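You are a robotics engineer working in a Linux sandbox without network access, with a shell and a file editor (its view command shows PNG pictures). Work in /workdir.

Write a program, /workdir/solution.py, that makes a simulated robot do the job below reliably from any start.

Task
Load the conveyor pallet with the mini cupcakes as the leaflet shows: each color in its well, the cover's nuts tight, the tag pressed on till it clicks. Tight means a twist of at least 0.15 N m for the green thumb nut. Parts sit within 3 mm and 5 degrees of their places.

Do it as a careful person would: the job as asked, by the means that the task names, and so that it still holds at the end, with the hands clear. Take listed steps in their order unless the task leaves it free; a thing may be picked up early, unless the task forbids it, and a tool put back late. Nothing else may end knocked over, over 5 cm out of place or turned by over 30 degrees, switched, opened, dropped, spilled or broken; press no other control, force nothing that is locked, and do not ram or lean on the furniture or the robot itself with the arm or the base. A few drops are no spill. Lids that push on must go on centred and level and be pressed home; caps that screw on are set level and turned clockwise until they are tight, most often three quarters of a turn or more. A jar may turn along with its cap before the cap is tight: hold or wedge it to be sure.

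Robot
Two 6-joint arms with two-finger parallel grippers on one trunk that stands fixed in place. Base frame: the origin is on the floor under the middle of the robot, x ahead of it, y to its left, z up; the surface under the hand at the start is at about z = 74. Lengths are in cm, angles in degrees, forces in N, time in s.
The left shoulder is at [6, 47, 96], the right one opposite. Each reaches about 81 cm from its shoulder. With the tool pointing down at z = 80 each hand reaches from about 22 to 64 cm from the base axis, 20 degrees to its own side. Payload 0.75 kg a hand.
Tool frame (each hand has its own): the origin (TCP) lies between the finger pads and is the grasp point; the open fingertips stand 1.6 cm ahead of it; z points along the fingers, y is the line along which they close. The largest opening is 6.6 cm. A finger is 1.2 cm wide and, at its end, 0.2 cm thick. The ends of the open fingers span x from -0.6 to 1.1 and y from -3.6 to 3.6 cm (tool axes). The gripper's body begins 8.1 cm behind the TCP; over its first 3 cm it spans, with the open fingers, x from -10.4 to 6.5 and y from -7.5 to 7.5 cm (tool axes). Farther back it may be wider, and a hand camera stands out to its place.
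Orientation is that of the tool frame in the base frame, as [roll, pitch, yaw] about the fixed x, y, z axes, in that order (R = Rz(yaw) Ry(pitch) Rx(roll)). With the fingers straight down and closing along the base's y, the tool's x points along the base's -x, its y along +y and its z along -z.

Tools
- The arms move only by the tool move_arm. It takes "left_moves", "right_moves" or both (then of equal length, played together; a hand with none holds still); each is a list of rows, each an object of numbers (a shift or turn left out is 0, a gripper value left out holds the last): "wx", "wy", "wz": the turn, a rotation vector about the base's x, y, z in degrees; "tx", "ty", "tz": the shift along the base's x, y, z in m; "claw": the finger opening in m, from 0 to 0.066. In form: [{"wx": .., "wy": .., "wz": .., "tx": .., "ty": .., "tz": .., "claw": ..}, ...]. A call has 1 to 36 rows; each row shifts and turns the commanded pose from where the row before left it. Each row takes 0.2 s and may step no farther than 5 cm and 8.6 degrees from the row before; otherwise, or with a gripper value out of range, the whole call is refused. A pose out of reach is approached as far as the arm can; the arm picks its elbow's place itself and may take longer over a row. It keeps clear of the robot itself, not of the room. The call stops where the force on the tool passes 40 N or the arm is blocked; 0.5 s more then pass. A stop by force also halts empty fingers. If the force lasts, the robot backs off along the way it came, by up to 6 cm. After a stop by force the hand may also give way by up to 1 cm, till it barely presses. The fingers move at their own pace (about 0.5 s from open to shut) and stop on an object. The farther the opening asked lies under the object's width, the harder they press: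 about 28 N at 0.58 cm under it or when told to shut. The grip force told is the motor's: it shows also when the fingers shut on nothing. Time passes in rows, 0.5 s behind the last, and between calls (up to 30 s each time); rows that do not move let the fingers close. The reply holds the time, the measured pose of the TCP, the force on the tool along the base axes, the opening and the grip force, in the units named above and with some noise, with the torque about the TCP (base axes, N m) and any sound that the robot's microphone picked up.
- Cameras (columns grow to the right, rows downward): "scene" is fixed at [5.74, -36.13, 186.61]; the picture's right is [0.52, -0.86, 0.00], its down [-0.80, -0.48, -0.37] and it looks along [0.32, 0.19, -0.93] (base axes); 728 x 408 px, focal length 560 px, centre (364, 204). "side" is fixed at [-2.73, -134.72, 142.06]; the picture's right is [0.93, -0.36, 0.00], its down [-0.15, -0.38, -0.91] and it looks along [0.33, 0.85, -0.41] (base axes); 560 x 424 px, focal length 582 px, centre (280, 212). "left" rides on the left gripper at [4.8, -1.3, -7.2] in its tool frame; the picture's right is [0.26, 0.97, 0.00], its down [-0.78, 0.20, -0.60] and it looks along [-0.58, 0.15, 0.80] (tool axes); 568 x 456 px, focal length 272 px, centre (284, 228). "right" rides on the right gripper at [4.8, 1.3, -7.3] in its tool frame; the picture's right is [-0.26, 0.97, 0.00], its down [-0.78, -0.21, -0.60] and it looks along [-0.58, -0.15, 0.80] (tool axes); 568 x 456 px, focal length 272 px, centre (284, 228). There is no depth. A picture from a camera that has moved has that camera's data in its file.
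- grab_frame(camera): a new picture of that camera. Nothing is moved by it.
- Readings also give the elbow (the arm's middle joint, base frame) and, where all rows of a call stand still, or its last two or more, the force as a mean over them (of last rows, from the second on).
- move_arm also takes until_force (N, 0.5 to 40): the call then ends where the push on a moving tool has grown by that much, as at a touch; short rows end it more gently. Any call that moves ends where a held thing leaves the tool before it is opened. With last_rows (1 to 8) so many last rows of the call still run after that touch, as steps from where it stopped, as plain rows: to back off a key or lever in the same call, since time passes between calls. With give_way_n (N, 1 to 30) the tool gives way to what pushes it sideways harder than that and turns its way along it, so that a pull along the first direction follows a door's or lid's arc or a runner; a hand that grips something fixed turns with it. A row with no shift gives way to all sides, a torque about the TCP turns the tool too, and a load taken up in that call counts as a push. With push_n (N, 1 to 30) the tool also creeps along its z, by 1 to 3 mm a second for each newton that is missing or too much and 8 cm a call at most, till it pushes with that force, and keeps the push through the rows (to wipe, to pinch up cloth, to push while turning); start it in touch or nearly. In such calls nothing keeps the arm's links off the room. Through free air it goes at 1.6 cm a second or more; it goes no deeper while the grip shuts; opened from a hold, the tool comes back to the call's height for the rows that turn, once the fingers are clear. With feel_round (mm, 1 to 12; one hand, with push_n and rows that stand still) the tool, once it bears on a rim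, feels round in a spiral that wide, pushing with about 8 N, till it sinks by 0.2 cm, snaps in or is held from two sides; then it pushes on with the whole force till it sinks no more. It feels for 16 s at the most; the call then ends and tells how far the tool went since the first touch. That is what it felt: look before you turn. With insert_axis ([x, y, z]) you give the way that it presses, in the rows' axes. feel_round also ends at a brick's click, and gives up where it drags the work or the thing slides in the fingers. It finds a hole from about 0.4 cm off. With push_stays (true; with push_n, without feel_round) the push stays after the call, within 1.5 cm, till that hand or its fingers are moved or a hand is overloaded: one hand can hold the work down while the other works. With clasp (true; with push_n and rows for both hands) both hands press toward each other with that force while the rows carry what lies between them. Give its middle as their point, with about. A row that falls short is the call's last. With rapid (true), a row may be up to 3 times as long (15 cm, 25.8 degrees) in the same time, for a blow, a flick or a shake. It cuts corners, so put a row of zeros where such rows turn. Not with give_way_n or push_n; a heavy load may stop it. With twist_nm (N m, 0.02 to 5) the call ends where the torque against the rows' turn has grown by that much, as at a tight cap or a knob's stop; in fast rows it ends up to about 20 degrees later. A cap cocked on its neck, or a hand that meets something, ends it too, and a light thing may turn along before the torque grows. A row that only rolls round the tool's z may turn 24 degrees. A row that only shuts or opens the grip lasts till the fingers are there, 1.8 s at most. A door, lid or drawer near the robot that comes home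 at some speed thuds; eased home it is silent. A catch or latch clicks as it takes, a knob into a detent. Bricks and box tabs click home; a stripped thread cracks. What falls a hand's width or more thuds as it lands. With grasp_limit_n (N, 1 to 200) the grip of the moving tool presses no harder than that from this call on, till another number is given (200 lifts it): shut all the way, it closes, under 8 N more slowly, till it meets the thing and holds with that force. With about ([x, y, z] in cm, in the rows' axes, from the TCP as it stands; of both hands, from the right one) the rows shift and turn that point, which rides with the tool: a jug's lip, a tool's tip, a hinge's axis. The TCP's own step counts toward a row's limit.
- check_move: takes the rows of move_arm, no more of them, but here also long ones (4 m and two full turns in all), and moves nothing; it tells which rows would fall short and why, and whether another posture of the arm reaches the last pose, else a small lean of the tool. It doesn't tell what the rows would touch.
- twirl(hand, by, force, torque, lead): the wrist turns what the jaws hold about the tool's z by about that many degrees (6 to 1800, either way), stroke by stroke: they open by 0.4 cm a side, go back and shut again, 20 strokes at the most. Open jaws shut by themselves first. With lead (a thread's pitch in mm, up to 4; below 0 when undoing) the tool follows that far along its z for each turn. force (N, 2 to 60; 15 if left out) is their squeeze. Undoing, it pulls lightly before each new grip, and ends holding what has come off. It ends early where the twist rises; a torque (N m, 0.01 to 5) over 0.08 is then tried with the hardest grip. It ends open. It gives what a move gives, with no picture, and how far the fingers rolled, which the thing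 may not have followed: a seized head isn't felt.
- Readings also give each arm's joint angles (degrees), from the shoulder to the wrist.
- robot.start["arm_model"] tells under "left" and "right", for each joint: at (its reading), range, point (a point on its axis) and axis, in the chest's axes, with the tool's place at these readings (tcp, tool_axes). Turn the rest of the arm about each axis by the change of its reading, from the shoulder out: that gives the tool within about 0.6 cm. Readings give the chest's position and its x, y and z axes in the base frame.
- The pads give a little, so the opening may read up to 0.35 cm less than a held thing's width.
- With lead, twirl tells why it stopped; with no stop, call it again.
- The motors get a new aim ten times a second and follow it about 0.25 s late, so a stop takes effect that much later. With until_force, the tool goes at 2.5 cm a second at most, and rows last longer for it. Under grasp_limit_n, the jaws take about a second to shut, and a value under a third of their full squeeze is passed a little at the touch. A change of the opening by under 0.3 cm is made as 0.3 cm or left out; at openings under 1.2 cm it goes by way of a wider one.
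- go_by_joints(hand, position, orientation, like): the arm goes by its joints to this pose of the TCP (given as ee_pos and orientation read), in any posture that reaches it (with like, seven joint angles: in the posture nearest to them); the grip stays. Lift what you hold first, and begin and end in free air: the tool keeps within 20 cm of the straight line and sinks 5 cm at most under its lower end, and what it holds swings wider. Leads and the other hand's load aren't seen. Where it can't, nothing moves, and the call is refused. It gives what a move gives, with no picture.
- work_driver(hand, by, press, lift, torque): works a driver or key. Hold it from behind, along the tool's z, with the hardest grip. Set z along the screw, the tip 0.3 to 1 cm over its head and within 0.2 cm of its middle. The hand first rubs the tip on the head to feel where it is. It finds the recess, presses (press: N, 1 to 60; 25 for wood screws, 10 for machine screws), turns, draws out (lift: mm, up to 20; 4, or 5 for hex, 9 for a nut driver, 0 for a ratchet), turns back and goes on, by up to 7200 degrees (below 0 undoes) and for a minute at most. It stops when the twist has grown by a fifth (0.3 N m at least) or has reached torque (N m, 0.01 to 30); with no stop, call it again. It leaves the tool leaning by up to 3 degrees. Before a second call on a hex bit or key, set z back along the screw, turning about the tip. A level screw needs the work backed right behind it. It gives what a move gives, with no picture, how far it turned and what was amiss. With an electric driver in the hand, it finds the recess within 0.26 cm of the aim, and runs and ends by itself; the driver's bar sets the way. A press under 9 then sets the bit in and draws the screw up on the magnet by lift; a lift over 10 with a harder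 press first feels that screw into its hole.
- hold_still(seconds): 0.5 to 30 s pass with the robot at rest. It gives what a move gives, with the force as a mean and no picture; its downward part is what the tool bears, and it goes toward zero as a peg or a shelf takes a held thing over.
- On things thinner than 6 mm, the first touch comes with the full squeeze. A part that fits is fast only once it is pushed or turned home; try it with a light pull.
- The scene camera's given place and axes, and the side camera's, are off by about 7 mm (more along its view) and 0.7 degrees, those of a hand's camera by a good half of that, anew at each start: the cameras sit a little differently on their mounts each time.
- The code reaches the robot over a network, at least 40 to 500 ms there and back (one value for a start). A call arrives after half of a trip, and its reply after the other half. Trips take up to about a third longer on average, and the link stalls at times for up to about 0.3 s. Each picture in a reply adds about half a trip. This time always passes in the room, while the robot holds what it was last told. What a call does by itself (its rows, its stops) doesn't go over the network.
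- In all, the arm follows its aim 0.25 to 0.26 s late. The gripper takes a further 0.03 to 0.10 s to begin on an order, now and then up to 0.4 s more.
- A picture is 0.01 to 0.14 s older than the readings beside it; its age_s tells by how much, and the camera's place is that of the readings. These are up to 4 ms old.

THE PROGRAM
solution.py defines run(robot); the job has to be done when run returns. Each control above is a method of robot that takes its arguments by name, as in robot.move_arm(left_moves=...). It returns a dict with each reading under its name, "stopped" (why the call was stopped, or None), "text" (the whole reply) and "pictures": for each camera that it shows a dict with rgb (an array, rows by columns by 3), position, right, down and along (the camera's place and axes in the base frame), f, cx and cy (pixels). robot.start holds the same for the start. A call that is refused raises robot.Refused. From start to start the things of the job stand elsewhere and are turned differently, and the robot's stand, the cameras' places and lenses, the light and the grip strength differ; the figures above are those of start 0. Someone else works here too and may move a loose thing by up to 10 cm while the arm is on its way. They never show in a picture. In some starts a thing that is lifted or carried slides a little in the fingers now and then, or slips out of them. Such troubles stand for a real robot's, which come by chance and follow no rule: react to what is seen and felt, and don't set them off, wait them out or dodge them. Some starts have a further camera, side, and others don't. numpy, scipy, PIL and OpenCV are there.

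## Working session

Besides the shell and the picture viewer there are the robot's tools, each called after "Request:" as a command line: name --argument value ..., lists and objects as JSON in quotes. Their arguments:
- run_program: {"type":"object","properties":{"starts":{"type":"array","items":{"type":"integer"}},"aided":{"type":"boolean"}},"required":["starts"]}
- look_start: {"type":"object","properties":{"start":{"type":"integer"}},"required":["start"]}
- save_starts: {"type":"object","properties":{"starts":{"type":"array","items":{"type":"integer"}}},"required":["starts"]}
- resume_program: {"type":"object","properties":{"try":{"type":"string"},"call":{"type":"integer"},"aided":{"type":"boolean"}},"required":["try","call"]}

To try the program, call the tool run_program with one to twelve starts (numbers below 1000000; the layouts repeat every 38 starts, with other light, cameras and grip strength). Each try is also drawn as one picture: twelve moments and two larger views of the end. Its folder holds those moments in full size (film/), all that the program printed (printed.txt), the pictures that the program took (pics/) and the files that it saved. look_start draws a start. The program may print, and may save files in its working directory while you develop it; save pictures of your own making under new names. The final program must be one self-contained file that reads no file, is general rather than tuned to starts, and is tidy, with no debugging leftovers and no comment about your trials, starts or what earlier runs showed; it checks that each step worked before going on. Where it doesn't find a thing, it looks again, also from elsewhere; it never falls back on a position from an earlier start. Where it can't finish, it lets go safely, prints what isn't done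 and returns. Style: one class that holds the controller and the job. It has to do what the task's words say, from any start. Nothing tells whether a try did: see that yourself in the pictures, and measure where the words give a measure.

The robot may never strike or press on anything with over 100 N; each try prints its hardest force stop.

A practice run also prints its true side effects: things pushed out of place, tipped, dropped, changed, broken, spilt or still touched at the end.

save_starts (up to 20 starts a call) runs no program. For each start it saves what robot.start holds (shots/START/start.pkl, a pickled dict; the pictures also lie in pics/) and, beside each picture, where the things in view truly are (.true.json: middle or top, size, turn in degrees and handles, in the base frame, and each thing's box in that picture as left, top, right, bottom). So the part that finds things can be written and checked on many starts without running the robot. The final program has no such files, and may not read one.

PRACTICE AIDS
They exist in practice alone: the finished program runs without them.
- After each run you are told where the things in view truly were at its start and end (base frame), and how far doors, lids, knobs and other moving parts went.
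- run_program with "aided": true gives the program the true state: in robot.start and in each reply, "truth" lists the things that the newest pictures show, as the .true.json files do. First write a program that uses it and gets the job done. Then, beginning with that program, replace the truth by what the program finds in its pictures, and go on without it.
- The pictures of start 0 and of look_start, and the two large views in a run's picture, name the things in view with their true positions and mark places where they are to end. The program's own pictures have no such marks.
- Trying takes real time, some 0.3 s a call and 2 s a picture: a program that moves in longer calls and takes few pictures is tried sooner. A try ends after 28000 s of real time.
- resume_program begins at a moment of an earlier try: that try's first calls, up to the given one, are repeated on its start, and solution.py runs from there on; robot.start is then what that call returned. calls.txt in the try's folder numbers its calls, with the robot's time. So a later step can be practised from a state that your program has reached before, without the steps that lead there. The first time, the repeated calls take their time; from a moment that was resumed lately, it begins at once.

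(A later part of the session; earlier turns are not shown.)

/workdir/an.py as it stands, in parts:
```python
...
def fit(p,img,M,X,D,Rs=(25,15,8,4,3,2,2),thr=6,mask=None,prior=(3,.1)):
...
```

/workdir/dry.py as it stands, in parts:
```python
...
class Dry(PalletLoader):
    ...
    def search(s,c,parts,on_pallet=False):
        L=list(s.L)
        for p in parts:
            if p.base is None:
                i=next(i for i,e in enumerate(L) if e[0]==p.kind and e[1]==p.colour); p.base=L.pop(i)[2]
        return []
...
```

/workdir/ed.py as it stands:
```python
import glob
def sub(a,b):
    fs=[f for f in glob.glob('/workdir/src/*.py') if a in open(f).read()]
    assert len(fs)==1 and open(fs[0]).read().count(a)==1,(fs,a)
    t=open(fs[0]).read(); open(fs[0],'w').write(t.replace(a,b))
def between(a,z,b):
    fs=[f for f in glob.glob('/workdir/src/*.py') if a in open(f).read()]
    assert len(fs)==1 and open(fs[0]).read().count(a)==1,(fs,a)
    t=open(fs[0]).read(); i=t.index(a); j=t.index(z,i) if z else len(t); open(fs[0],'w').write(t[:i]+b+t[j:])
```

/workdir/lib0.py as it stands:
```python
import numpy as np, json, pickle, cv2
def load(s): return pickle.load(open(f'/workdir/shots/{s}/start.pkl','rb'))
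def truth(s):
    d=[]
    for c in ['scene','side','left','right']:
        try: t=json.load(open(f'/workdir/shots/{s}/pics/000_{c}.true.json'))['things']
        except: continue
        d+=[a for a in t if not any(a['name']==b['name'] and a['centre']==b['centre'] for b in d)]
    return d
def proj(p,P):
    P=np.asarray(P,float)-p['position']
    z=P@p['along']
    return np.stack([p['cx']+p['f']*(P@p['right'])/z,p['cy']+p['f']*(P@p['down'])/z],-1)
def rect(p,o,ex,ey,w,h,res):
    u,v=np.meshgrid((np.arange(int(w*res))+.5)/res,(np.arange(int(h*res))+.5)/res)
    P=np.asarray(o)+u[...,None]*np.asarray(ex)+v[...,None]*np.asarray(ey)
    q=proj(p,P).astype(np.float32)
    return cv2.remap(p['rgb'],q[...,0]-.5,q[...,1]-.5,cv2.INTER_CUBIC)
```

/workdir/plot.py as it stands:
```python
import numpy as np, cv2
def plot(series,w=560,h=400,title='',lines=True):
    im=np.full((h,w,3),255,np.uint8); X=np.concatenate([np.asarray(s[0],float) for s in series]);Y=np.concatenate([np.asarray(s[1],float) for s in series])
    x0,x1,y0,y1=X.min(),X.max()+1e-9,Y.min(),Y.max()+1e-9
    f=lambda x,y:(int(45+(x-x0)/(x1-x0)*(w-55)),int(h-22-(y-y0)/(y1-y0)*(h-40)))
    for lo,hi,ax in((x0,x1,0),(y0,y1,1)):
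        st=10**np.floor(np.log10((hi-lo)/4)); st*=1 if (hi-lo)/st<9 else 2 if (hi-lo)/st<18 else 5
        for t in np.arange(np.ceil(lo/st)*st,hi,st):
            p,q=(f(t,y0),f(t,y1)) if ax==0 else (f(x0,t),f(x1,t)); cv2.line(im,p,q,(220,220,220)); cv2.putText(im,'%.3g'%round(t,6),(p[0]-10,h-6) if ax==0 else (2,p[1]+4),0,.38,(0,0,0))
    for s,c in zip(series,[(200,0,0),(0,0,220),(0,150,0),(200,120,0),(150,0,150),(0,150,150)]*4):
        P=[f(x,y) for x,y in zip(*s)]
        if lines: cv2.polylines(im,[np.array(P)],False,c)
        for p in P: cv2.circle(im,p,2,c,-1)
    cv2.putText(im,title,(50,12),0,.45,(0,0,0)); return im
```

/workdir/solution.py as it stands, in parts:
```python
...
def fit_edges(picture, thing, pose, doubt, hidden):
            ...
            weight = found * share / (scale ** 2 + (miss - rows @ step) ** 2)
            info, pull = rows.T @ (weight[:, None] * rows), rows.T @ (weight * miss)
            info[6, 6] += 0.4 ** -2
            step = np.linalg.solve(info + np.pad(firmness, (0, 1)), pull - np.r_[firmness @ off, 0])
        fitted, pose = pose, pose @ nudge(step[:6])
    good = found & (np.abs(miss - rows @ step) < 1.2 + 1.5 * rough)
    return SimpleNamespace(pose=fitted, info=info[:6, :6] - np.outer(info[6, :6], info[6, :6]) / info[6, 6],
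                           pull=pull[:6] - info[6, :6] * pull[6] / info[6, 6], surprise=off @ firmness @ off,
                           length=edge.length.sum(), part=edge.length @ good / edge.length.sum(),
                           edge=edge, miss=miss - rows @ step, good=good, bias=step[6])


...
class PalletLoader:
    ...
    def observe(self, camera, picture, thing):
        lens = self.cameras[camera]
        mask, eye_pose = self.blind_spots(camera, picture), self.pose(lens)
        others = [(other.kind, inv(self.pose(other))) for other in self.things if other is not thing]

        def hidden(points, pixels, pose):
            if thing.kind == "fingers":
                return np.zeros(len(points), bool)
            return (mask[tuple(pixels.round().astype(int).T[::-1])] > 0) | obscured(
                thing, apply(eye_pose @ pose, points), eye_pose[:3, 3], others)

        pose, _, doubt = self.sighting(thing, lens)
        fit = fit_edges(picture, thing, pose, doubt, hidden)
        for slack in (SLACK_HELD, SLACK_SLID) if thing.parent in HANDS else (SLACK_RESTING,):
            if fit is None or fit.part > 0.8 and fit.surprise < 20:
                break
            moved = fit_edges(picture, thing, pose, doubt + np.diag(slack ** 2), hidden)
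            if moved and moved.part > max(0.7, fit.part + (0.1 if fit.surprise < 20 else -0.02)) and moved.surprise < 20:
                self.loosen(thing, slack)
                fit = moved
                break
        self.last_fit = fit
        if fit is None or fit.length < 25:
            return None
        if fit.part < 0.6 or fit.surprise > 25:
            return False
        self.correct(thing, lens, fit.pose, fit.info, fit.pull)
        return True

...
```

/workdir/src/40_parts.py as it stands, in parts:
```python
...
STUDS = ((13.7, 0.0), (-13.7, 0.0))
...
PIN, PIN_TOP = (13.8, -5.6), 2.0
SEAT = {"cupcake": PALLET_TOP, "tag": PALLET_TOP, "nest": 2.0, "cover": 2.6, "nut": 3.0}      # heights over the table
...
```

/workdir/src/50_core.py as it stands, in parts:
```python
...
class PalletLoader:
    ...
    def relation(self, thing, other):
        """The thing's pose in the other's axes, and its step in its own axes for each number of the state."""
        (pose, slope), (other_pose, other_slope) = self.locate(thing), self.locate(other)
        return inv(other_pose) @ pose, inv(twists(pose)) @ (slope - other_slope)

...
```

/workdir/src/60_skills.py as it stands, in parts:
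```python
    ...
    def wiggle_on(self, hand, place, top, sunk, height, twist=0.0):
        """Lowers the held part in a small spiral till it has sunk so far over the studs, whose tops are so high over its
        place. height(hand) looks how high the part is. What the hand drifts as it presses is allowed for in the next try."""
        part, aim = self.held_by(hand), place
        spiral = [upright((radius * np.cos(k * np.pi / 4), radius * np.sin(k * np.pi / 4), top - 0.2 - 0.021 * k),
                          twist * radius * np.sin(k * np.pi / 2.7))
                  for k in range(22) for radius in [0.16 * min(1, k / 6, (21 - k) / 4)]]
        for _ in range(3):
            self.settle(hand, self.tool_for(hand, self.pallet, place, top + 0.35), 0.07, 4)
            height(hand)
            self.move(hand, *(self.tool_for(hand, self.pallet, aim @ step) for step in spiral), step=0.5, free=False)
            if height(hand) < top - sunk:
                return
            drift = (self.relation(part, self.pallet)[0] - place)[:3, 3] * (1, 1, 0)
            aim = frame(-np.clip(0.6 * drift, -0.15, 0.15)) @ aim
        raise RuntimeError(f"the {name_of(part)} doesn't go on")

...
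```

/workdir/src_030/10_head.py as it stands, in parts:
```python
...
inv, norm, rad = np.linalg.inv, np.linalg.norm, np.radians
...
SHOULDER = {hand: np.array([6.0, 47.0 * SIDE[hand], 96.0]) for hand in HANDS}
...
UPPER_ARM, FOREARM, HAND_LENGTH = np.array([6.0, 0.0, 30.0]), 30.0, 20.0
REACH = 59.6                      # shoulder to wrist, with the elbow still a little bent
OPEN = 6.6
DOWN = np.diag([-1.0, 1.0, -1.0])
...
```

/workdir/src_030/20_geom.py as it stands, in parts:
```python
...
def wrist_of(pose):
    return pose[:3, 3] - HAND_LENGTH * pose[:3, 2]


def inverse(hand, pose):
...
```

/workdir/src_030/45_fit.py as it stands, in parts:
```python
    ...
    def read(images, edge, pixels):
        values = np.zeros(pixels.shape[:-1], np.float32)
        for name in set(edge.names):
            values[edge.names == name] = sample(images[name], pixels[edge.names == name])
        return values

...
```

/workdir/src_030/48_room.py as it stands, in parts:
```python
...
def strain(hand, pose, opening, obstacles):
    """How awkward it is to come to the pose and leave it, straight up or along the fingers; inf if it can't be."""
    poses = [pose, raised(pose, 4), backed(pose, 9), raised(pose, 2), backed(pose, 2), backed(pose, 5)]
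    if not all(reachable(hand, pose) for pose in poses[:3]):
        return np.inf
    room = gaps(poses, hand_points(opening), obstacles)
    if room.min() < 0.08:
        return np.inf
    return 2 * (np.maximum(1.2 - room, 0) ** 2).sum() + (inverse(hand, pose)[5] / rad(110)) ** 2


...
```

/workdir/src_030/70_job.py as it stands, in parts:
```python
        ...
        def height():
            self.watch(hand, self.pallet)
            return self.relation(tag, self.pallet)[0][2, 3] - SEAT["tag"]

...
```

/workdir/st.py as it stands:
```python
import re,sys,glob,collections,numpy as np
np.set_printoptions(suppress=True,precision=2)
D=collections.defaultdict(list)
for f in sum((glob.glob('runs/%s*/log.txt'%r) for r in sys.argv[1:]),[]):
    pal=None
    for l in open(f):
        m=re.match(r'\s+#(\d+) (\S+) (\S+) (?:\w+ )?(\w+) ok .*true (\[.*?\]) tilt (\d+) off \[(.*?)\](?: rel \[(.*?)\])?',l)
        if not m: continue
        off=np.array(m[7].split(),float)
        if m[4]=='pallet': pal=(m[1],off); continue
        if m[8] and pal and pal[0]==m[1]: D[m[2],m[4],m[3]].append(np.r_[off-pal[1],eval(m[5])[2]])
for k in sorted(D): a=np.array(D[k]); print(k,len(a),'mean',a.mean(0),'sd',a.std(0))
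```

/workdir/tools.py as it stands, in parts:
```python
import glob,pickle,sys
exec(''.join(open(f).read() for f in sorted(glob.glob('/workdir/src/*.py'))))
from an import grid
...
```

```bash
cd /workdir && cat > nw.py <<'E'
import re,glob,sys
for d in sorted(glob.glob('runs/%s_*'%sys.argv[1])):
    txt=open(d+'/log.txt').read().split('\n'); out=[]
    for i,l in enumerate(txt):
        if re.match(r't\d+ wiggle_on<set_on',l):
            F=re.search(r'F \[([^\]]*)\]',l).group(1).split(', ')
            o=[x for x in txt[i+1:i+4] if 'pallet' in x or 'nut' in x or 'tag' in x][:2]
            g=lambda s,k:[float(x) for x in re.search(k+r' \[([^\]]*)\]',s).group(1).replace(',',' ').split()]
            try: out.append('%s z%.1f e%+.2f Fz%s'%('N' if 'stud' in l else 'T',g(o[1],'true')[2],g(o[1],'off')[2],F[2]))
            except Exception: out.append('?')
    print(d[5:],' | '.join(out))
E
python nw.py 031; python st.py 031 | tail -30; cat dall.sh dry.py
```

```text
031_start29 N z78.4 e-0.04 Fz3.7 | N z78.4 e-0.01 Fz1.9 | T z76.2 e-0.01 Fz0.0
031_start31 N z78.6 e-0.08 Fz-0.5 | N z78.4 e-0.11 Fz-1.0 | N z78.6 e+0.06 Fz6.3 | N z78.4 e+0.04 Fz6.4 | T z76.3 e-0.07 Fz0.8
031_start35 N z78.4 e-0.05 Fz4.4 | N z78.4 e-0.03 Fz-0.3 | T z77.0 e+0.08 Fz5.9 | T z76.3 e+0.03 Fz0.8
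031_start38 N z78.4 e-0.14 Fz2.5 | N z78.6 e+0.05 Fz3.2 | N z78.4 e+0.02 Fz1.3 | T z76.2 e+0.02 Fz-0.8
031_start39 N z78.4 e-0.05 Fz2.3 | N z78.6 e-0.01 Fz6.6 | N z78.4 e-0.06 Fz3.8 | T z76.2 e-0.05 Fz-0.5
031_start40 N z78.4 e-0.05 Fz3.9 | N z78.4 e-0.03 Fz0.0 | T z76.2 e-0.10 Fz-1.5
031_start42 N z78.4 e-0.09 Fz4.5 | N z78.4 e-0.05 Fz5.3 | T z76.3 e-0.11 Fz1.3
031_start44 N z78.4 e-0.07 Fz7.6 | N z78.4 e-0.04 Fz7.9 | T z76.4 e-0.05 Fz0.2
031_start45 N z78.4 e-0.04 Fz2.5 | N z78.4 e-0.06 Fz2.5 | T z76.9 e-0.18 Fz4.5 | T z76.6 e-0.15 Fz-0.5
031_start46 N z78.4 e-0.04 Fz2.3 | N z78.4 e-0.04 Fz4.2 | T z76.2 e-0.04 Fz-0.3
031_start47 N z78.4 e-0.02 Fz2.8 | N z78.6 e-0.05 Fz4.8 | N z78.4 e-0.08 Fz2.5 | T z76.4 e-0.16 Fz-0.3
031_start48 N z78.4 e-0.04 Fz1.8 | N z78.4 e+0.05 Fz5.6 | T z76.3 e-0.08 Fz-1.8
('check_seat', 'cover', 'right') 12 mean [ 0.  -0.   0.  80.5] sd [0.09 0.05 0.04 0.  ]
('check_seat', 'cupcake', 'left') 16 mean [-0.01  0.01  0.18 77.9 ] sd [0.04 0.08 0.05 0.  ]
('check_seat', 'cupcake', 'right') 56 mean [-0.04 -0.04  0.16 77.9 ] sd [0.08 0.07 0.05 0.  ]
('check_seat', 'nest', 'left') 28 mean [-0.   -0.03  0.02 77.8 ] sd [0.05 0.06 0.02 0.  ]
('check_seat', 'nest', 'right') 68 mean [-0.01 -0.01  0.02 77.8 ] sd [0.05 0.05 0.02 0.  ]
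('check_seat', 'nut', 'left') 12 mean [ 0.07 -0.01  0.01 77.8 ] sd [0.13 0.05 0.02 0.  ]
('check_seat', 'nut', 'right') 12 mean [-0.09 -0.    0.01 77.8 ] sd [0.1  0.04 0.03 0.  ]
('check_seat', 'tag', 'left') 2 mean [ 0.03 -0.03 -0.08 76.15] sd [0.05 0.01 0.05 0.05]
('check_seat', 'tag', 'right') 22 mean [-0.06  0.03 -0.12 76.15] sd [0.1  0.07 0.05 0.05]
('ear_height', 'cover', 'right') 85 mean [-0.02 -0.05  0.07 82.35] sd [0.07 0.07 0.09 2.03]
('ear_height', 'nest', 'left') 109 mean [-0.02 -0.02  0.05 78.9 ] sd [0.09 0.1  0.03 1.48]
('ear_height', 'nest', 'right') 82 mean [-0.02 -0.01  0.03 77.8 ] sd [0.04 0.05 0.01 0.  ]
('screw_on', 'nut', 'left') 156 mean [ 0.05 -0.02  0.03 78.09] sd [0.13 0.04 0.04 0.19]
('screw_on', 'nut', 'right') 156 mean [-0.06  0.01  0.05 78.08] sd [0.11 0.04 0.04 0.19]
('watch', 'cupcake', 'left') 32 mean [ 0.14 -0.04 -0.06 81.41] sd [0.11 0.08 0.11 1.66]
('watch', 'cupcake', 'right') 105 mean [ 0.03  0.01 -0.01 81.35] sd [0.11 0.08 0.09 1.67]
('watch', 'nest', 'left') 32 mean [-0.01 -0.01  0.02 77.8 ] sd [0.04 0.05 0.02 0.  ]
('watch', 'nest', 'right') 105 mean [-0.01 -0.02  0.02 77.8 ] sd [0.05 0.05 0.02 0.  ]
('watch', 'nut', 'left') 52 mean [ 0.07 -0.04 -0.   79.61] sd [0.11 0.05 0.05 1.53]
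('watch', 'nut', 'right') 54 mean [-0.05  0.04  0.   79.56] sd [0.11 0.06 0.06 1.53]
('watch', 'tag', 'left') 4 mean [ 0.04 -0.09 -0.13 77.93] sd [0.01 0.05 0.04 1.68]
('watch', 'tag', 'right') 48 mean [-0.07  0.01 -0.05 77.85] sd [0.1  0.09 0.07 1.62]
(python3 dry.py $(seq 0 18) > v/d0.txt &  python3 dry.py $(seq 19 37) > v/d1.txt; wait); cat v/d0.txt v/d1.txt | sed -E 's/\([0-5]\.[0-9]\)//g' | cut -c1-230
"""kinematic dry run of the planner"""
from d1 import *
from lib0 import load
import time,traceback
class Rob:
    class Refused(Exception): pass
class Dry(PalletLoader):
    def __init__(s,n,L=None):
        r=Rob(); r.start=load(n); super().__init__(r); s.reply=dict(r.start); s.ev=[]; s.L=L or layout(n); s.ims=[]; s.n=n; s.worst=9; s.tw=0; s.dist=0
        if not any(k=='leaflet' for k,c,p in s.L):
            P=[p for k,c,p in s.L if k=='pallet'][0]; far=max([P[0,3]+13]+[p[0,3]+4 for k,c,p in s.L if c and abs(p[1,3]-P[1,3])<24])
            s.L.append(('leaflet',None,pickle.load(open('leaflets.pkl','rb'))[n]))
    def search(s,c,parts,on_pallet=False):
        L=list(s.L)
        for p in parts:
            if p.base is None:
                i=next(i for i,e in enumerate(L) if e[0]==p.kind and e[1]==p.colour); p.base=L.pop(i)[2]
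        return []
    def look(s,c,*t): return [True]*len(t)
    def resume_control(s,h): pass
    def holds(s,h,k): return True
    def grip(s,h,w,**o):
        t=o and min(s.things,key=lambda t:norm((s.pose(t)-s.pose(h))[:2,3])); s.reply[h+'_grip_width']=GRIPS[t.kind].width if t and t.kind in GRIPS else w
    def follow(s,paths,free=False,**o):
        for h,ps in paths.items():
            for p in ps:
                j=np.degrees(inverse(h,p))
                if norm(wrist_of(p)-SHOULDER[h])>60.3 or abs(j[5])>172 or j[4]<5 or j[4]>125 or abs(j[3])>110: s.ev.append('UNREACH %s %s'%(h,j.round())); break
            if len(paths)==1:
                held=s.held_by(h); g=gaps(ps,hand_points(s.opening(h)),[o for o in s.obstacles() if norm((o[1]-ps[-1])[:2,3])>1.5 and norm((o[1]-ps[0])[:2,3])>1.5 and not(o[0]=='pallet' and s.opening(h)<2.5)]).min()
                if g<0: s.ev.append('HIT %s %.1f %s'%(h,g,[f.name for f in traceback.extract_stack()[-4:-1]]))
            s.arms[h].joints=inverse(h,ps[-1]); s.arms[h].parked=False
            if s.arms[h].push>15: s.clicked=True
        o=[apply(s.pose(h),hand_points(4)) for h in HANDS]; d=norm(o[0][:,None]-o[1],axis=2).min()
        if d<4: s.ev.append('HANDS %.1f'%d)
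        return s.reply
    def turn_nut(s,h,q):
        nut=min(s.things,key=lambda t:norm((s.pose(t)-s.pose(h))[:2,3])); nut.base[2,3]=max(3,nut.base[2,3]-.2)
    def is_tight(s,h): return True
    def take(s,p,plan):
        s.ev.append('%s%s:%s%d(%.1f)'%((p.colour or p.kind)[:2],'' if s.fin else '*',plan.hand[0].upper(),round(np.degrees(np.arccos(-plan.hold[2,2]))),plan.cost)); super().take(p,plan)
    fin=True
    def put_aside(s,*a):
        s.fin=False; r=super().put_aside(*a); s.fin=True; return r
    def snap(s): s.ims.append(draw([(t.kind,t.colour,s.pose(t)) for t in s.things],str(s.n)))
    def slide(s,sh,ho):
        s.ev.append('SLIDE%s%s'%(sh[:2],[int(round(np.degrees(np.arccos(-p[2,2])))) for p in ho.values()])); super().slide(sh,ho); s.snap()
if __name__=='__main__':
    ims=[]
    for n in map(int,sys.argv[1:] or range(38)):
        t0=time.time(); d=Dry(n)
        import io,contextlib; f=io.StringIO()
        with contextlib.redirect_stdout(f): d.work()
        print(n,'%.0fs'%(time.time()-t0),' '.join(d.ev),'' if f.getvalue()=='The pallet is loaded.\n' else '\n    '+f.getvalue().replace('\n',' | ')[:300],flush=True); ims+=d.ims[:1]
    if ims: sheet(ims,5,'v/dry%s.png'%(sys.argv[1:] or [''])[0])
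```

```bash
cd /workdir && cat > nw2.py <<'E'
from tools import *
import re
for d in sorted(glob.glob('runs/%s_*'%sys.argv[1])):
    L=pickle.load(open(d+'/log.pkl','rb')); txt=open(d+'/log.txt').read().split('\n'); out=[]
    for i,l in enumerate(txt):
        if re.match(r't\d+ wiggle_on<set_on',l):
            n=int(re.match(r'\s+#(\d+)',txt[i+1]).group(1)); k='nut' if 'stud' in l else 'tag'
            o=[]
            for e in (L[n-2],L[n-1]):
                P=[p for kk,c,p in e['things'] if kk=='pallet'][0]; T=e['tools'][e['cam']]
                N=min([p for kk,c,p in e['things'] if kk==k],key=lambda p:norm((p-T)[:3,3])); r=(inv(P)@N)[:3,3]
                r-=min([(*s,SEAT[k]) for s in (STUDS if k=='nut' else [PIN])],key=lambda s:norm(r-s))
                o.append(r)
            z=float(re.search(r'true \[([^\]]*)\]',txt[i+2]).group(1).split(',')[2])
            out.append('%s%.1f h%.2f (%+.2f %+.2f)<(%+.2f %+.2f)'%(k[0],z,o[1][2],*o[1][:2],*o[0][:2]))
    print(d[14:],' | '.join(out))
E
python nw2.py 031
```

```text
29 n78.4 h0.57 (-0.05 +0.00)<(+0.04 -0.04) | n78.4 h0.60 (+0.04 +0.09)<(+0.01 -0.04) | t76.2 h0.16 (-0.00 -0.00)<(+0.15 -0.27)
31 n78.6 h0.74 (+0.06 +0.02)<(-0.01 +0.02) | n78.4 h0.50 (+0.07 +0.06)<(-0.08 -0.01) | n78.6 h0.88 (-0.15 +0.36)<(+0.01 +0.02) | n78.4 h0.66 (-0.02 +0.02)<(+0.11 -0.12) | t76.3 h0.16 (-0.03 +0.02)<(-0.03 -0.01)
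35 n78.4 h0.55 (-0.03 -0.03)<(+0.05 -0.04) | n78.4 h0.60 (+0.02 +0.06)<(-0.04 +0.01) | t77.0 h0.99 (-0.15 +0.40)<(+0.08 -0.05) | t76.3 h0.24 (+0.05 -0.11)<(+0.02 -0.07)
38 n78.4 h0.47 (-0.09 +0.01)<(-0.04 -0.05) | n78.6 h0.87 (+0.29 +0.24)<(-0.02 +0.01) | n78.4 h0.64 (+0.01 +0.08)<(-0.01 +0.03) | t76.2 h0.14 (+0.04 -0.03)<(+0.10 +0.09)
39 n78.4 h0.55 (+0.09 +0.05)<(-0.01 +0.03) | n78.6 h0.83 (-0.14 +0.25)<(+0.02 -0.03) | n78.4 h0.57 (-0.06 +0.01)<(-0.02 -0.01) | t76.2 h0.11 (-0.06 +0.02)<(-0.05 -0.05)
40 n78.4 h0.58 (-0.03 -0.00)<(+0.04 +0.01) | n78.4 h0.56 (+0.05 +0.03)<(-0.05 +0.01) | t76.2 h0.03 (-0.05 +0.04)<(+0.00 -0.08)
42 n78.4 h0.52 (+0.06 +0.07)<(+0.06 +0.07) | n78.4 h0.57 (-0.07 +0.01)<(-0.03 -0.05) | t76.3 h0.12 (-0.04 -0.01)<(-0.02 +0.02)
44 n78.4 h0.54 (+0.05 +0.04)<(+0.01 +0.03) | n78.4 h0.57 (-0.09 +0.02)<(+0.06 +0.00) | t76.4 h0.28 (-0.13 +0.04)<(+0.04 -0.02)
45 n78.4 h0.58 (+0.05 +0.05)<(+0.01 -0.04) | n78.4 h0.56 (-0.05 +0.02)<(-0.03 -0.09) | t76.9 h0.66 (-0.46 +0.34)<(+0.04 +0.02) | t76.6 h0.39 (-0.21 +0.21)<(+0.04 +0.09)
46 n78.4 h0.54 (-0.09 -0.01)<(+0.02 +0.01) | n78.4 h0.59 (+0.01 +0.04)<(+0.06 +0.04) | t76.2 h0.06 (+0.01 +0.00)<(+0.00 -0.01)
47 n78.4 h0.60 (+0.04 +0.05)<(-0.04 -0.05) | n78.6 h0.76 (-0.21 +0.37)<(+0.02 +0.02) | n78.4 h0.54 (-0.05 -0.03)<(-0.03 +0.03) | t76.4 h0.16 (-0.04 +0.00)<(+0.02 -0.05)
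48 n78.4 h0.56 (+0.07 +0.05)<(-0.06 +0.02) | n78.4 h0.67 (+0.01 -0.01)<(+0.00 -0.04) | t76.3 h0.15 (+0.01 -0.06)<(+0.06 -0.03)
```

```bash
cd /workdir && cat > p.py <<'E'
from ed import *
sub('''            if height(hand) < top - sunk:
                return
            drift = (self.relation(part, self.pallet)[0] - place)[:3, 3] * (1, 1, 0)
''','''            depth = top - height(hand)
            drift = (self.relation(part, self.pallet)[0] - place)[:3, 3] * (1, 1, 0)
            if depth > sunk + 0.5 * max(0, norm(drift) - 0.15):
                return
''')
sub('''    return 2 * (np.maximum(1.2 - room, 0) ** 2).sum() + (inverse(hand, pose)[5] / rad(110)) ** 2
''','''    stretch = max(0, norm(wrist_of(pose) - SHOULDER[hand]) - EASY_REACH)
    return 2 * (np.maximum(1.2 - room, 0) ** 2).sum() + stretch ** 2 + (inverse(hand, pose)[5] / rad(110)) ** 2
''')
sub('''REACH = 59.6                      # shoulder to wrist, with the elbow still a little bent
''','''REACH, EASY_REACH = 59.6, 58.0    # shoulder to wrist, with the elbow still a little bent, and bent enough for fine moves
''')
E
python p.py; cp v/d0.txt v/d0_old.txt; cp v/d1.txt v/d1_old.txt; timeout 570 bash dall.sh > /tmp/dall.txt; cat /tmp/dall.txt
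```

```text
0 19s gr*:L0 SLIDE[-3.  9.][12, 0] ne:R0 pi:R18 wh:R6 br:R0 wh:L0 br:R0 pi:R0 co:L18 gr:R0 gr*:L30 gr:L0 or:R6 
1 23s gr*:L0 gr*:R18(8.2) SLIDE[-3.   7.5][6, 0] ne:R0 pi:R6 br:R0 wh:R18(6.9) wh:L0 br:R6 pi:R0 co:L18 gr:L0 gr:R0 or:R12 
2 14s SLIDE[-7.5  3. ][18, 0] ne:R12 wh:L12 br:L0 pi:R0 pi:L18 br:R24 wh:R0 co:L18 gr:L0 gr*:L18 gr:R0 or*:R0 or:L12 
3 19s br*:L0 br*:R0 SLIDE[-10.5  -1.5][0, 6] ne:R6 wh:R18 pi:L6 br:R0 br:L0 wh:L0 pi:R0 co:L12 gr:L0 gr*:L0 gr:R0 or:R12 
4 25s br*:L0 wh*:R0 pi*:R0 SLIDE[-7.5 -7.5][0, 0] ne:R0 br:R6 wh:R6 pi:L0 pi:R0 wh:L0 br:L6 co:L6 gr:L0 gr*:L0 gr:R0 or*:R35(7.0) or:R6 
5 26s wh*:L0 br*:R0 pi*:R6 gr*:L0 gr*:R0 SLIDE[-13.5  10.5][24, 0] ne:R0 wh:L24 pi:R6 br:R0 wh:L0 br:R6 pi:R0 co:L12 gr:R0 gr:L0 or:R6 
6 17s br*:L0 wh*:R0 SLIDE[-10.5   0. ][12, 0] ne:R6 pi:R24 wh:R6 br:R0 br:L6 wh:L0 pi:R0 co:L18 gr:L0 gr*:L0 gr:R0 or:R6 
7 19s br*:L0 SLIDE[-3.  6.][0, 0] ne:R0 wh:R0 pi:L0 br:R0 wh:L0 br:L0 pi:R0 co:L6 gr:L0 gr*:L6(8.3) gr:R0 or:R12 
8 21s br*:L0 br*:R0 wh*:R0 SLIDE[-9.   1.5][6, 0] ne:R0 pi:R24 wh:R6 br:R0 br:L6 wh:L0 pi:R0 co:L12 gr:L0 gr:R0 or:R18 
9 22s br*:R0 wh*:R0 SLIDE[-9.  3.][12, 0] ne:R0 pi:R12 br:R0 wh:R0 wh:L0 br:R6 pi:R0 co:L18 gr:R0 gr:L0 or:R6 
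10 17s gr*:L0 SLIDE[-1.5  4.5][6, 0] ne:R0 pi:R24 wh:R12 br:R0 br:R6 wh:L0 pi:R0 co:L18 gr:R0 gr:L0 or:R6 
11 20s br*:L0 wh*:R0 gr*:R35(7.9) SLIDE[-10.5  -1.5][0, 0] ne:R6 pi:L24 wh:L0 br:R0 pi:R0 wh:L0 br:L6 co:L0 gr:R0 gr:L0 or:R6 
12 18s br*:L0 br*:R0 or*:R0 SLIDE[-9.   1.5][6, 0] ne:R0 pi:R24 wh:R12 br:R0 br:L6 wh:L0 pi:R0 co:L12 gr:L0 gr*:L18 gr:R0 or:R6 
13 19s br*:R0 br*:R0 pi*:R0 gr*:R0 SLIDE[-12.   3.][24, 0] ne:R0 wh:R18 pi:R6 br:R0 wh:L12 br:R6 pi:R0 co:L30 gr:R0 gr:L0 or:R6 
14 19s wh*:R0 br*:R0 pi*:R0 SLIDE[-12.   3.][24, 0] ne:R0 pi:R6 br:R0 wh:R0 wh:R0 br:R6 pi:R0 co:L24 gr*:L24 gr:L0 gr*:L0 gr:R0 or:R6 
15 17s wh*:R0 gr*:L0 gr*:R35(8.0) SLIDE[-4.5  3. ][12, 0] ne:R0 pi:R24 wh:R12 br:R0 wh:L0 br:R6 pi:R0 co:L24 gr:L0 gr:R0 or:R18 
16 18s br*:R0 wh*:R0 pi*:R0 or*:L6 SLIDE[-9.   4.5][12, 0] ne:R6 pi:L6 wh:R12 br:R0 br:L12 wh:L0 pi:R0 co:L18 gr*:L30 gr:R0 gr*:L12 gr:L0 or:R12 
17 18s gr*:L0 SLIDE[-3.  10.5][18, 0] ne:R0 pi:R24 wh:R12 br:R0 wh:L0 br:R6 pi:R0 co:L18 gr:L0 gr*:L18 gr:R0 or:R6 
18 18s gr*:L0 gr*:R0 SLIDE[-6.  9.][24, 0] ne:R6 pi:R24 wh:R12 br:R0 wh:L0 br:R6 pi:R0 co:L24 gr:L0 gr:R0 or:R6 
19 18s br*:L0 SLIDE[-9.   1.5][0, 0] ne:R0 pi:R18 wh:R6 br:R0 br:L0 wh:L0 pi:R0 co:L6 gr:R0 gr:L0 or:R6 
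20 16s gr*:R30(7.0) SLIDE[-3.   1.5][6, 0] ne:R0 br:R18 pi:R12 wh:R0 wh:L6 br:R6 pi:R0 co:L24 gr:R0 gr*:L24 gr:L0 or:R6 
21 21s br*:R6 or*:R0 SLIDE[-12.   -4.5][0, 0] ne:R0 pi:L0 br:R0 wh:R0 wh:L0 br:L0 pi:R6 co:L6 gr:L0 gr*:L0 gr:R0 or:R6 
22 22s br*:L0 wh*:R0 pi*:R0 SLIDE[-7.5  1.5][12, 0] ne:R6 pi:L24 wh:R18 br:R0 br:R6 wh:L0 pi:R0 co:L18 gr:L0 gr*:L0 gr:R0 or:R6 
23 18s wh*:L0 gr*:L0 SLIDE[-6.  3.][12, 0] ne:R0 pi:R18 wh:R6 br:R0 wh:L6 br:R6 pi:R0 co:L24 gr:L0 gr*:L24(6.2) gr:R0 or:R6 
24 15s SLIDE[-1.5 -1.5][0, 0] ne:R0 pi:R18 wh:R6 br:R0 wh:L0 br:R0 pi:R0 co:L24 gr:L0 gr*:L0 gr:R0 or:R6 
25 16s pi*:R0 SLIDE[-3.  -1.5][0, 0] ne:R12 pi:L24 wh:R24 br:R0 br:R18 pi:R0 wh:L0 co:L24 gr:R0 gr:L0 or:R6 
26 18s gr*:R42(8.6) SLIDE[-1.5  3. ][6, 0] ne:R0 pi:R18 wh:R6 br:R0 wh:L0 br:R6 pi:R0 co:L24 gr:L0 gr:R0 or:R6 
27 19s br*:L0 wh*:L0 pi*:L18 SLIDE[-9.  0.][0, 0] ne:R12 br:L24 wh:L12 pi:L0 wh:L0 br:L0 pi:R0 co:L6 gr*:L24 gr:R0 gr:L0 or*:L35(6.7) or:R6 
28 19s br*:R0 br*:R0 SLIDE[-12.    1.5][12, 0] ne:R0 pi:R0 br:R0 wh:R0 wh:L0 br:R0 pi:R0 co:L24 gr:L0 gr*:L6 gr:R0 or:R6 
29 21s wh*:L0 gr*:L42(10.4) SLIDE[-1.5  4.5][6, 0] ne:R0 pi:R18 wh:R6 br:R0 wh:L0 br:R6 pi:R0 co:L24 gr:R0 gr:L0 or:R12 
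30 20s br*:R0 br*:R0 pi*:R0 SLIDE[-9.   4.5][18, 0] ne:R0 pi:R18 wh:R0 br:R0 wh:L0 br:R6 pi:R0 co:L24 gr:L0 gr*:L12 gr:R0 or*:R24 or:R6 
31 20s br*:L0 br*:R0 wh*:R0 gr*:R42(8.2) or*:R0 SLIDE[-12.   10.5][45, 0] ne:R0 pi:R12 br:R0 wh:R0 wh:L18 br:R6 pi:R0 co:L30 gr:R0 gr:L0 or:R6 
32 18s wh*:L6 br*:R0 pi*:R0 gr*:L6 gr*:R0 SLIDE[-10.5   4.5][12, 0] ne:R6 pi:R24 wh:L24(6.6) br:R0 wh:L0 br:R6 pi:R0 co:L12 gr:R0 gr:L0 or:R6 
33 16s br*:R18 br*:L6 wh*:R6 pi*:R0 SLIDE[-10.5   0. ][18, 6] ne:R6 pi:R24 wh:R12 br:R0 br:L18 wh:L6 pi:R0 co:L24 gr:L0 gr*:L30 gr:R0 or:R12 
34 20s br*:L0 br*:R6 wh*:R0 pi*:R0 pi*:R0 SLIDE[-13.5  -1.5][18, 12] ne:R6 pi:R24 wh:R12 br:R0 br:L18 wh:L0 pi:R0 co:L24 gr:L0 gr*:L18 gr:R0 or:R6 
35 21s wh*:R30 br*:R0 br*:R0 wh*:R0 gr*:R0 SLIDE[-10.5   9. ][30, 0] ne:R6 pi:R24 wh:R12 br:R0 wh:R12 br:R6 pi:R0 co:L24 gr:R0 gr:L0 or:R6 
36 17s pi*:R0 gr*:L24(6.1) SLIDE[-3. -9.][0, 0] ne:R0 br:R12 wh:R12 pi:L6 br:L6 wh:L0 pi:R0 co:L18 gr:R0 gr:L0 or:R6 
37 18s gr*:L0 gr*:L0 SLIDE[-3.  9.][12, 0] ne:R0 pi:R18 wh:R6 br:R0 wh:L0 br:R6 pi:R0 co:L18 gr:R0 gr:L0 or:R18 
```

```bash
cd /workdir && cat > p.py <<'E'
from ed import *
sub('''        self.last_fit = fit
''','')
sub('''                           length=edge.length.sum(), part=edge.length @ good / edge.length.sum(),
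                           edge=edge, miss=miss - rows @ step, good=good, bias=step[6])
''','''                           length=edge.length.sum(), part=edge.length @ good / edge.length.sum())
''')
E
python p.py
cat > labsrc.py <<'E'
import glob
def source():
    t=''.join(open(f).read() for f in sorted(glob.glob('/workdir/src/*.py')))
    a='        if fit is None or fit.length < 25:\n'; assert t.count(a)==1
    t=t.replace(a,'        self.last_fit = fit\n'+a)
    a='part=edge.length @ good / edge.length.sum())'; assert t.count(a)==1
    return t.replace(a,a[:-1]+', edge=edge, miss=miss - rows @ step, good=good, bias=step[6])')
if __name__=='__main__': print(source())
E
cat > mk.sh <<'E'
#!/bin/bash
(python3 labsrc.py; cat exp_base.py $1) > solution.py
E
sed -i "2s/.*/import labsrc; exec(labsrc.source())/" tools.py
cat src/*.py > /tmp/s.py; awk 'length>125{print FILENAME":"FNR": "length}' src/*.py; python -m pyflakes /tmp/s.py 2>&1 | head; python - <<'E'
import re
t=open('/tmp/s.py').read()
for n in set(re.findall(r'def (\w+)',t))|set(re.findall(r'^([A-Z_]+)\b',t,re.M))|set(x for l in re.findall(r'^([A-Z_, ]+) =',t,re.M) for x in l.split(', ')):
    if len(re.findall(r'\b%s\b'%n,t))<2: print('unused',n)
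E
cat src/10_head.py src/20_geom.py | sed -n 1,40p >/dev/null; python -c "import pycodestyle" 2>&1
```

```text
src/45_fit.py:72: 126
src/48_room.py:61: 130
src/50_core.py:254: 126
src/55_survey.py:11: 128
src/60_skills.py:182: 134
src/60_skills.py:201: 132
src/70_job.py:10: 130
python3.13: No module named pyflakes
unused __init__
unused run
Traceback (most recent call last):
  File "<string>", line 1, in <module>
    import pycodestyle
ModuleNotFoundError: No module named 'pycodestyle'
```

```bash
cd /workdir && ls runs | sed 's/_.*//' | uniq -c | tr '\n' ' '; echo; grep -h -E "left the (tool|fingers)|slid down|shifted in|thud" runs/*/log.txt -H | grep -v "== FAILED" | sed -E 's/; the commanded.*//; s/runs.//; s/.log.txt//' | cut -c1-170; for d in runs/03[01]_*; do grep TEST $d/log.txt | awk '{printf "%s", ($3=="True")?"T"$5" ":"f"}'; echo -n "| "; done
```

```text
      1 003       1 004       3 005       1 006       2 007       2 008       2 009       1 010       2 011       2 012       1 013       1 014      12 015       1 016       1 017       1 018       1 019       1 020       4 021       1 022       1 023       6 024       2 025       3 026      12 027       6 028       1 029      12 030      12 031 
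021_start10:!!! t378 take<fetch<seat_cupcake stopped in row 4 (left hand): the held thing left the tool
021_start10:== MISHAP stopped in row 4 (left hand): the held thing left the tool
021_start10:== MISHAP the cover has shifted in the fingers
021_start10:!!! t549 take<fetch<fit_plate stopped in row 5 (left hand): the held thing left the tool
021_start10:== MISHAP stopped in row 5 (left hand): the held thing left the tool
021_start10:== MISHAP the cover has shifted in the fingers
021_start24:== MISHAP the cover has shifted in the fingers
021_start24:== MISHAP the cover has shifted in the fingers
021_start24:== MISHAP the cover has shifted in the fingers
021_start9:== MISHAP the white cupcake has shifted in the fingers
021_start9:== MISHAP the cover has shifted in the fingers
021_start9:== MISHAP the cover has shifted in the fingers
021_start9:== MISHAP the cover has shifted in the fingers
024_start10:!!! t257 grip<close_on<close_on stopped in row 1 (right hand): the held thing left the tool
024_start10:== MISHAP stopped in row 1 (right hand): the held thing left the tool
024_start10:!!! t281 take<fetch<seat_cupcake stopped in row 1 (right hand): the held thing left the tool
024_start10:== MISHAP stopped in row 1 (right hand): the held thing left the tool
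024_start10:!!! t387 grip<close_on<close_on stopped in row 1 (right hand): the held thing left the tool
024_start10:== MISHAP stopped in row 1 (right hand): the held thing left the tool
024_start10:!!! t460 grip<close_on<close_on stopped in row 1 (right hand): the held thing left the tool
024_start10:== MISHAP stopped in row 1 (right hand): the held thing left the tool
024_start10:!!! t488 grip<close_on<close_on stopped in row 1 (right hand): the held thing left the tool
024_start10:== MISHAP stopped in row 1 (right hand): the held thing left the tool
024_start10:!!! t577 settle<hover<set_down stopped in row 4 (left hand): the held thing left the tool
024_start10:== MISHAP stopped in row 4 (left hand): the held thing left the tool
024_start10:!!! t578 rise<withdraw<withdraw stopped in row 1 (left hand): the held thing left the tool
024_start10:== MISHAP stopped in row 1 (left hand): the held thing left the tool
024_start12:!!! t485 take<fetch<seat_cupcake stopped in row 4 (right hand): the held thing left the tool
024_start12:== MISHAP stopped in row 4 (right hand): the held thing left the tool
024_start24:!!! t221 take<fetch<seat_cupcake stopped in row 2 (right hand): the held thing left the tool
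024_start24:== MISHAP stopped in row 2 (right hand): the held thing left the tool
024_start24:!!! t254 grip<close_on<close_on stopped in row 1 (right hand): the held thing left the tool
024_start24:== MISHAP stopped in row 1 (right hand): the held thing left the tool
024_start5:!!! t170 grip<close_on<close_on stopped in row 1 (right hand): the held thing left the tool
024_start5:== MISHAP stopped in row 1 (right hand): the held thing left the tool
024_start5:!!! t205 grip<close_on<close_on stopped in row 1 (right hand): the held thing left the tool
024_start5:== MISHAP stopped in row 1 (right hand): the held thing left the tool
024_start5:!!! t234 grip<close_on<close_on stopped in row 1 (right hand): the held thing left the tool
024_start5:== MISHAP stopped in row 1 (right hand): the held thing left the tool
024_start9:!!! t126 grip<close_on<close_on stopped in row 1 (right hand): the held thing left the tool
024_start9:== MISHAP stopped in row 1 (right hand): the held thing left the tool
024_start9:!!! t163 grip<close_on<close_on stopped in row 1 (right hand): the held thing left the tool
024_start9:== MISHAP stopped in row 1 (right hand): the held thing left the tool
024_start9:!!! t198 grip<close_on<close_on stopped in row 1 (right hand): the held thing left the tool
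024_start9:== MISHAP stopped in row 1 (right hand): the held thing left the tool
027_start1:== MISHAP the nest has shifted in the fingers
027_start5:== MISHAP the pink cupcake has shifted in the fingers
027_start5:!!! t195 travel<withdraw<withdraw stopped in row 30 (right hand): the held thing left the tool
027_start5:== MISHAP stopped in row 30 (right hand): the held thing left the tool
027_start5:== MISHAP the brown cupcake has shifted in the fingers
027_start5:== MISHAP the brown cupcake has shifted in the fingers
027_start5:== MISHAP the brown cupcake has shifted in the fingers
030_start35:!!! t750 take<fetch<fit_plate stopped in row 6 (left hand): the held thing left the tool
030_start35:== MISHAP stopped in row 6 (left hand): the held thing left the tool
fffT8 fffT21 | fffT2 fffT11 | fffT16 ffffT14 | fffT5 fffT4 | ffffT15 fffT2 | fffT8 | fffT24 fffT7 | ffffT1 fffT17 | ffffT15 fffT2 | ffffT13 fffT8 | fffT7 fffT9 | ffffT8 ffffT2 | fffT12 fffT2 | ffffT12 fffT3 | fffT6 fffT5 | fffT22 fffT12 | ffffT16 fffT17 | fffT16 ffffT7 | ffffT3 fffT2 | fffT11 fffT1 | fffT7 fffT3 | ffffT8 fffT2 | fffT27 ffffT11 | fffT10 fffT7 | 
```

```bash
cd /workdir && awk 'length>120{print FILENAME":"FNR": "$0}' src/*.py | sed 's/src.//'
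```

```text
10_head.py:23: REACH, EASY_REACH = 59.6, 58.0    # shoulder to wrist, with the elbow still a little bent, and bent enough for fine moves
40_parts.py:43:     "hand": [(-2, 0, 11, 6, 5, -25, -5), (0, 0, 4.5, 9.5, 2, -13, -5), (0, 0, 4, 6, 2, -5, 2)],      # with room round it
40_parts.py:78:         return [("light", *flat_edge(PALLET_OUTLINE, PALLET_TOP - 0.05)), ("light", *flat_edge(ARROW[::-1], PALLET_TOP))]
45_fit.py:19:         lens = np.concatenate([np.broadcast_to(np.eye(2), (len(seen), 2, 2)), -seen[:, :2, None] / seen[:, 2:, None]], 2)
45_fit.py:72:         miss = offsets[peak] + 0.5 * np.clip(0.5 * (before - after) / np.minimum(before - 2 * strength + after, -1e-6), -1, 1)
48_room.py:40:         points += [(x, y, -z) for x in np.linspace(*xs, 4) for y in np.linspace(-half_y, half_y, 5) for z in (near, far)]
48_room.py:61:         near = (np.abs(local[..., :2]) < (half[:, :2] + half[:, 2:4]).max(0) + 3).all(-1) & (local[..., 2] < half[:, 6].max() + 3)
50_core.py:142:             if moved and moved.part > max(0.7, fit.part + (0.1 if fit.surprise < 20 else -0.02)) and moved.surprise < 20:
50_core.py:254:         return [(thing.kind, self.pose(thing)) for thing in self.things if thing.parent not in HANDS and thing not in without]
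55_survey.py:11:         twins = [self.pose(other) for other in self.things if other is not part and part.colour and other.colour == part.colour]
55_survey.py:40:             hides = part is self.cover or not part.colour and part.parent is None and not (on_pallet and part is self.pallet)
60_skills.py:82:         """Lowers the held part in a small spiral till it has sunk so far over the studs, whose tops are so high over its
60_skills.py:83:         place. height(hand) looks how high the part is. What the hand drifts as it presses is allowed for in the next try."""
60_skills.py:151:             return (lean_cost(least_lean(start, spot)) + 2 * effort(part.kind, spot, seat) + 0.15 * max(0, 5.5 - gap) ** 2
60_skills.py:155:             if len(tried) < 20 and all(norm(place - old) > 4 for old in tried) and not in_the_way(part.kind, upright(place)):
60_skills.py:168:             plan = plan_carry(part.kind, self.pose(part), self.seat_of(part), self.obstacles(part), True, tried=part.tried)
60_skills.py:182:         return max(away(nearest_hand(seat), seat) for seat in (self.seat_of(part, shift) for part in self.load if part.kind == "nut"))
60_skills.py:201:                 + slides * (sweep_gap(pallet, shift, outline).min() < 1.5) for part, start, outline in zip(loose, starts, outlines))
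60_skills.py:221:         for hand, stud in zip(HANDS, sorted((frame((x, y, 0)) for x, y in STUDS), key=lambda stud: -(pallet @ stud)[1, 3])):
60_skills.py:250:             self.attach(self.pallet, None, np.r_[0.4, 0.4, 0.01, rad([0.1, 0.1, 2])], frame(went) @ self.pose(self.pallet))
70_job.py:10:             """How high the higher ear is over its seat; inf if that isn't seen. From right above, the clear cover shows badly."""
70_job.py:149:                 self.move(hand, raised(self.pose(hand), 3), tool_pose([30, 30 * SIDE[hand], 102], rad(-35) * SIDE[hand]),
```

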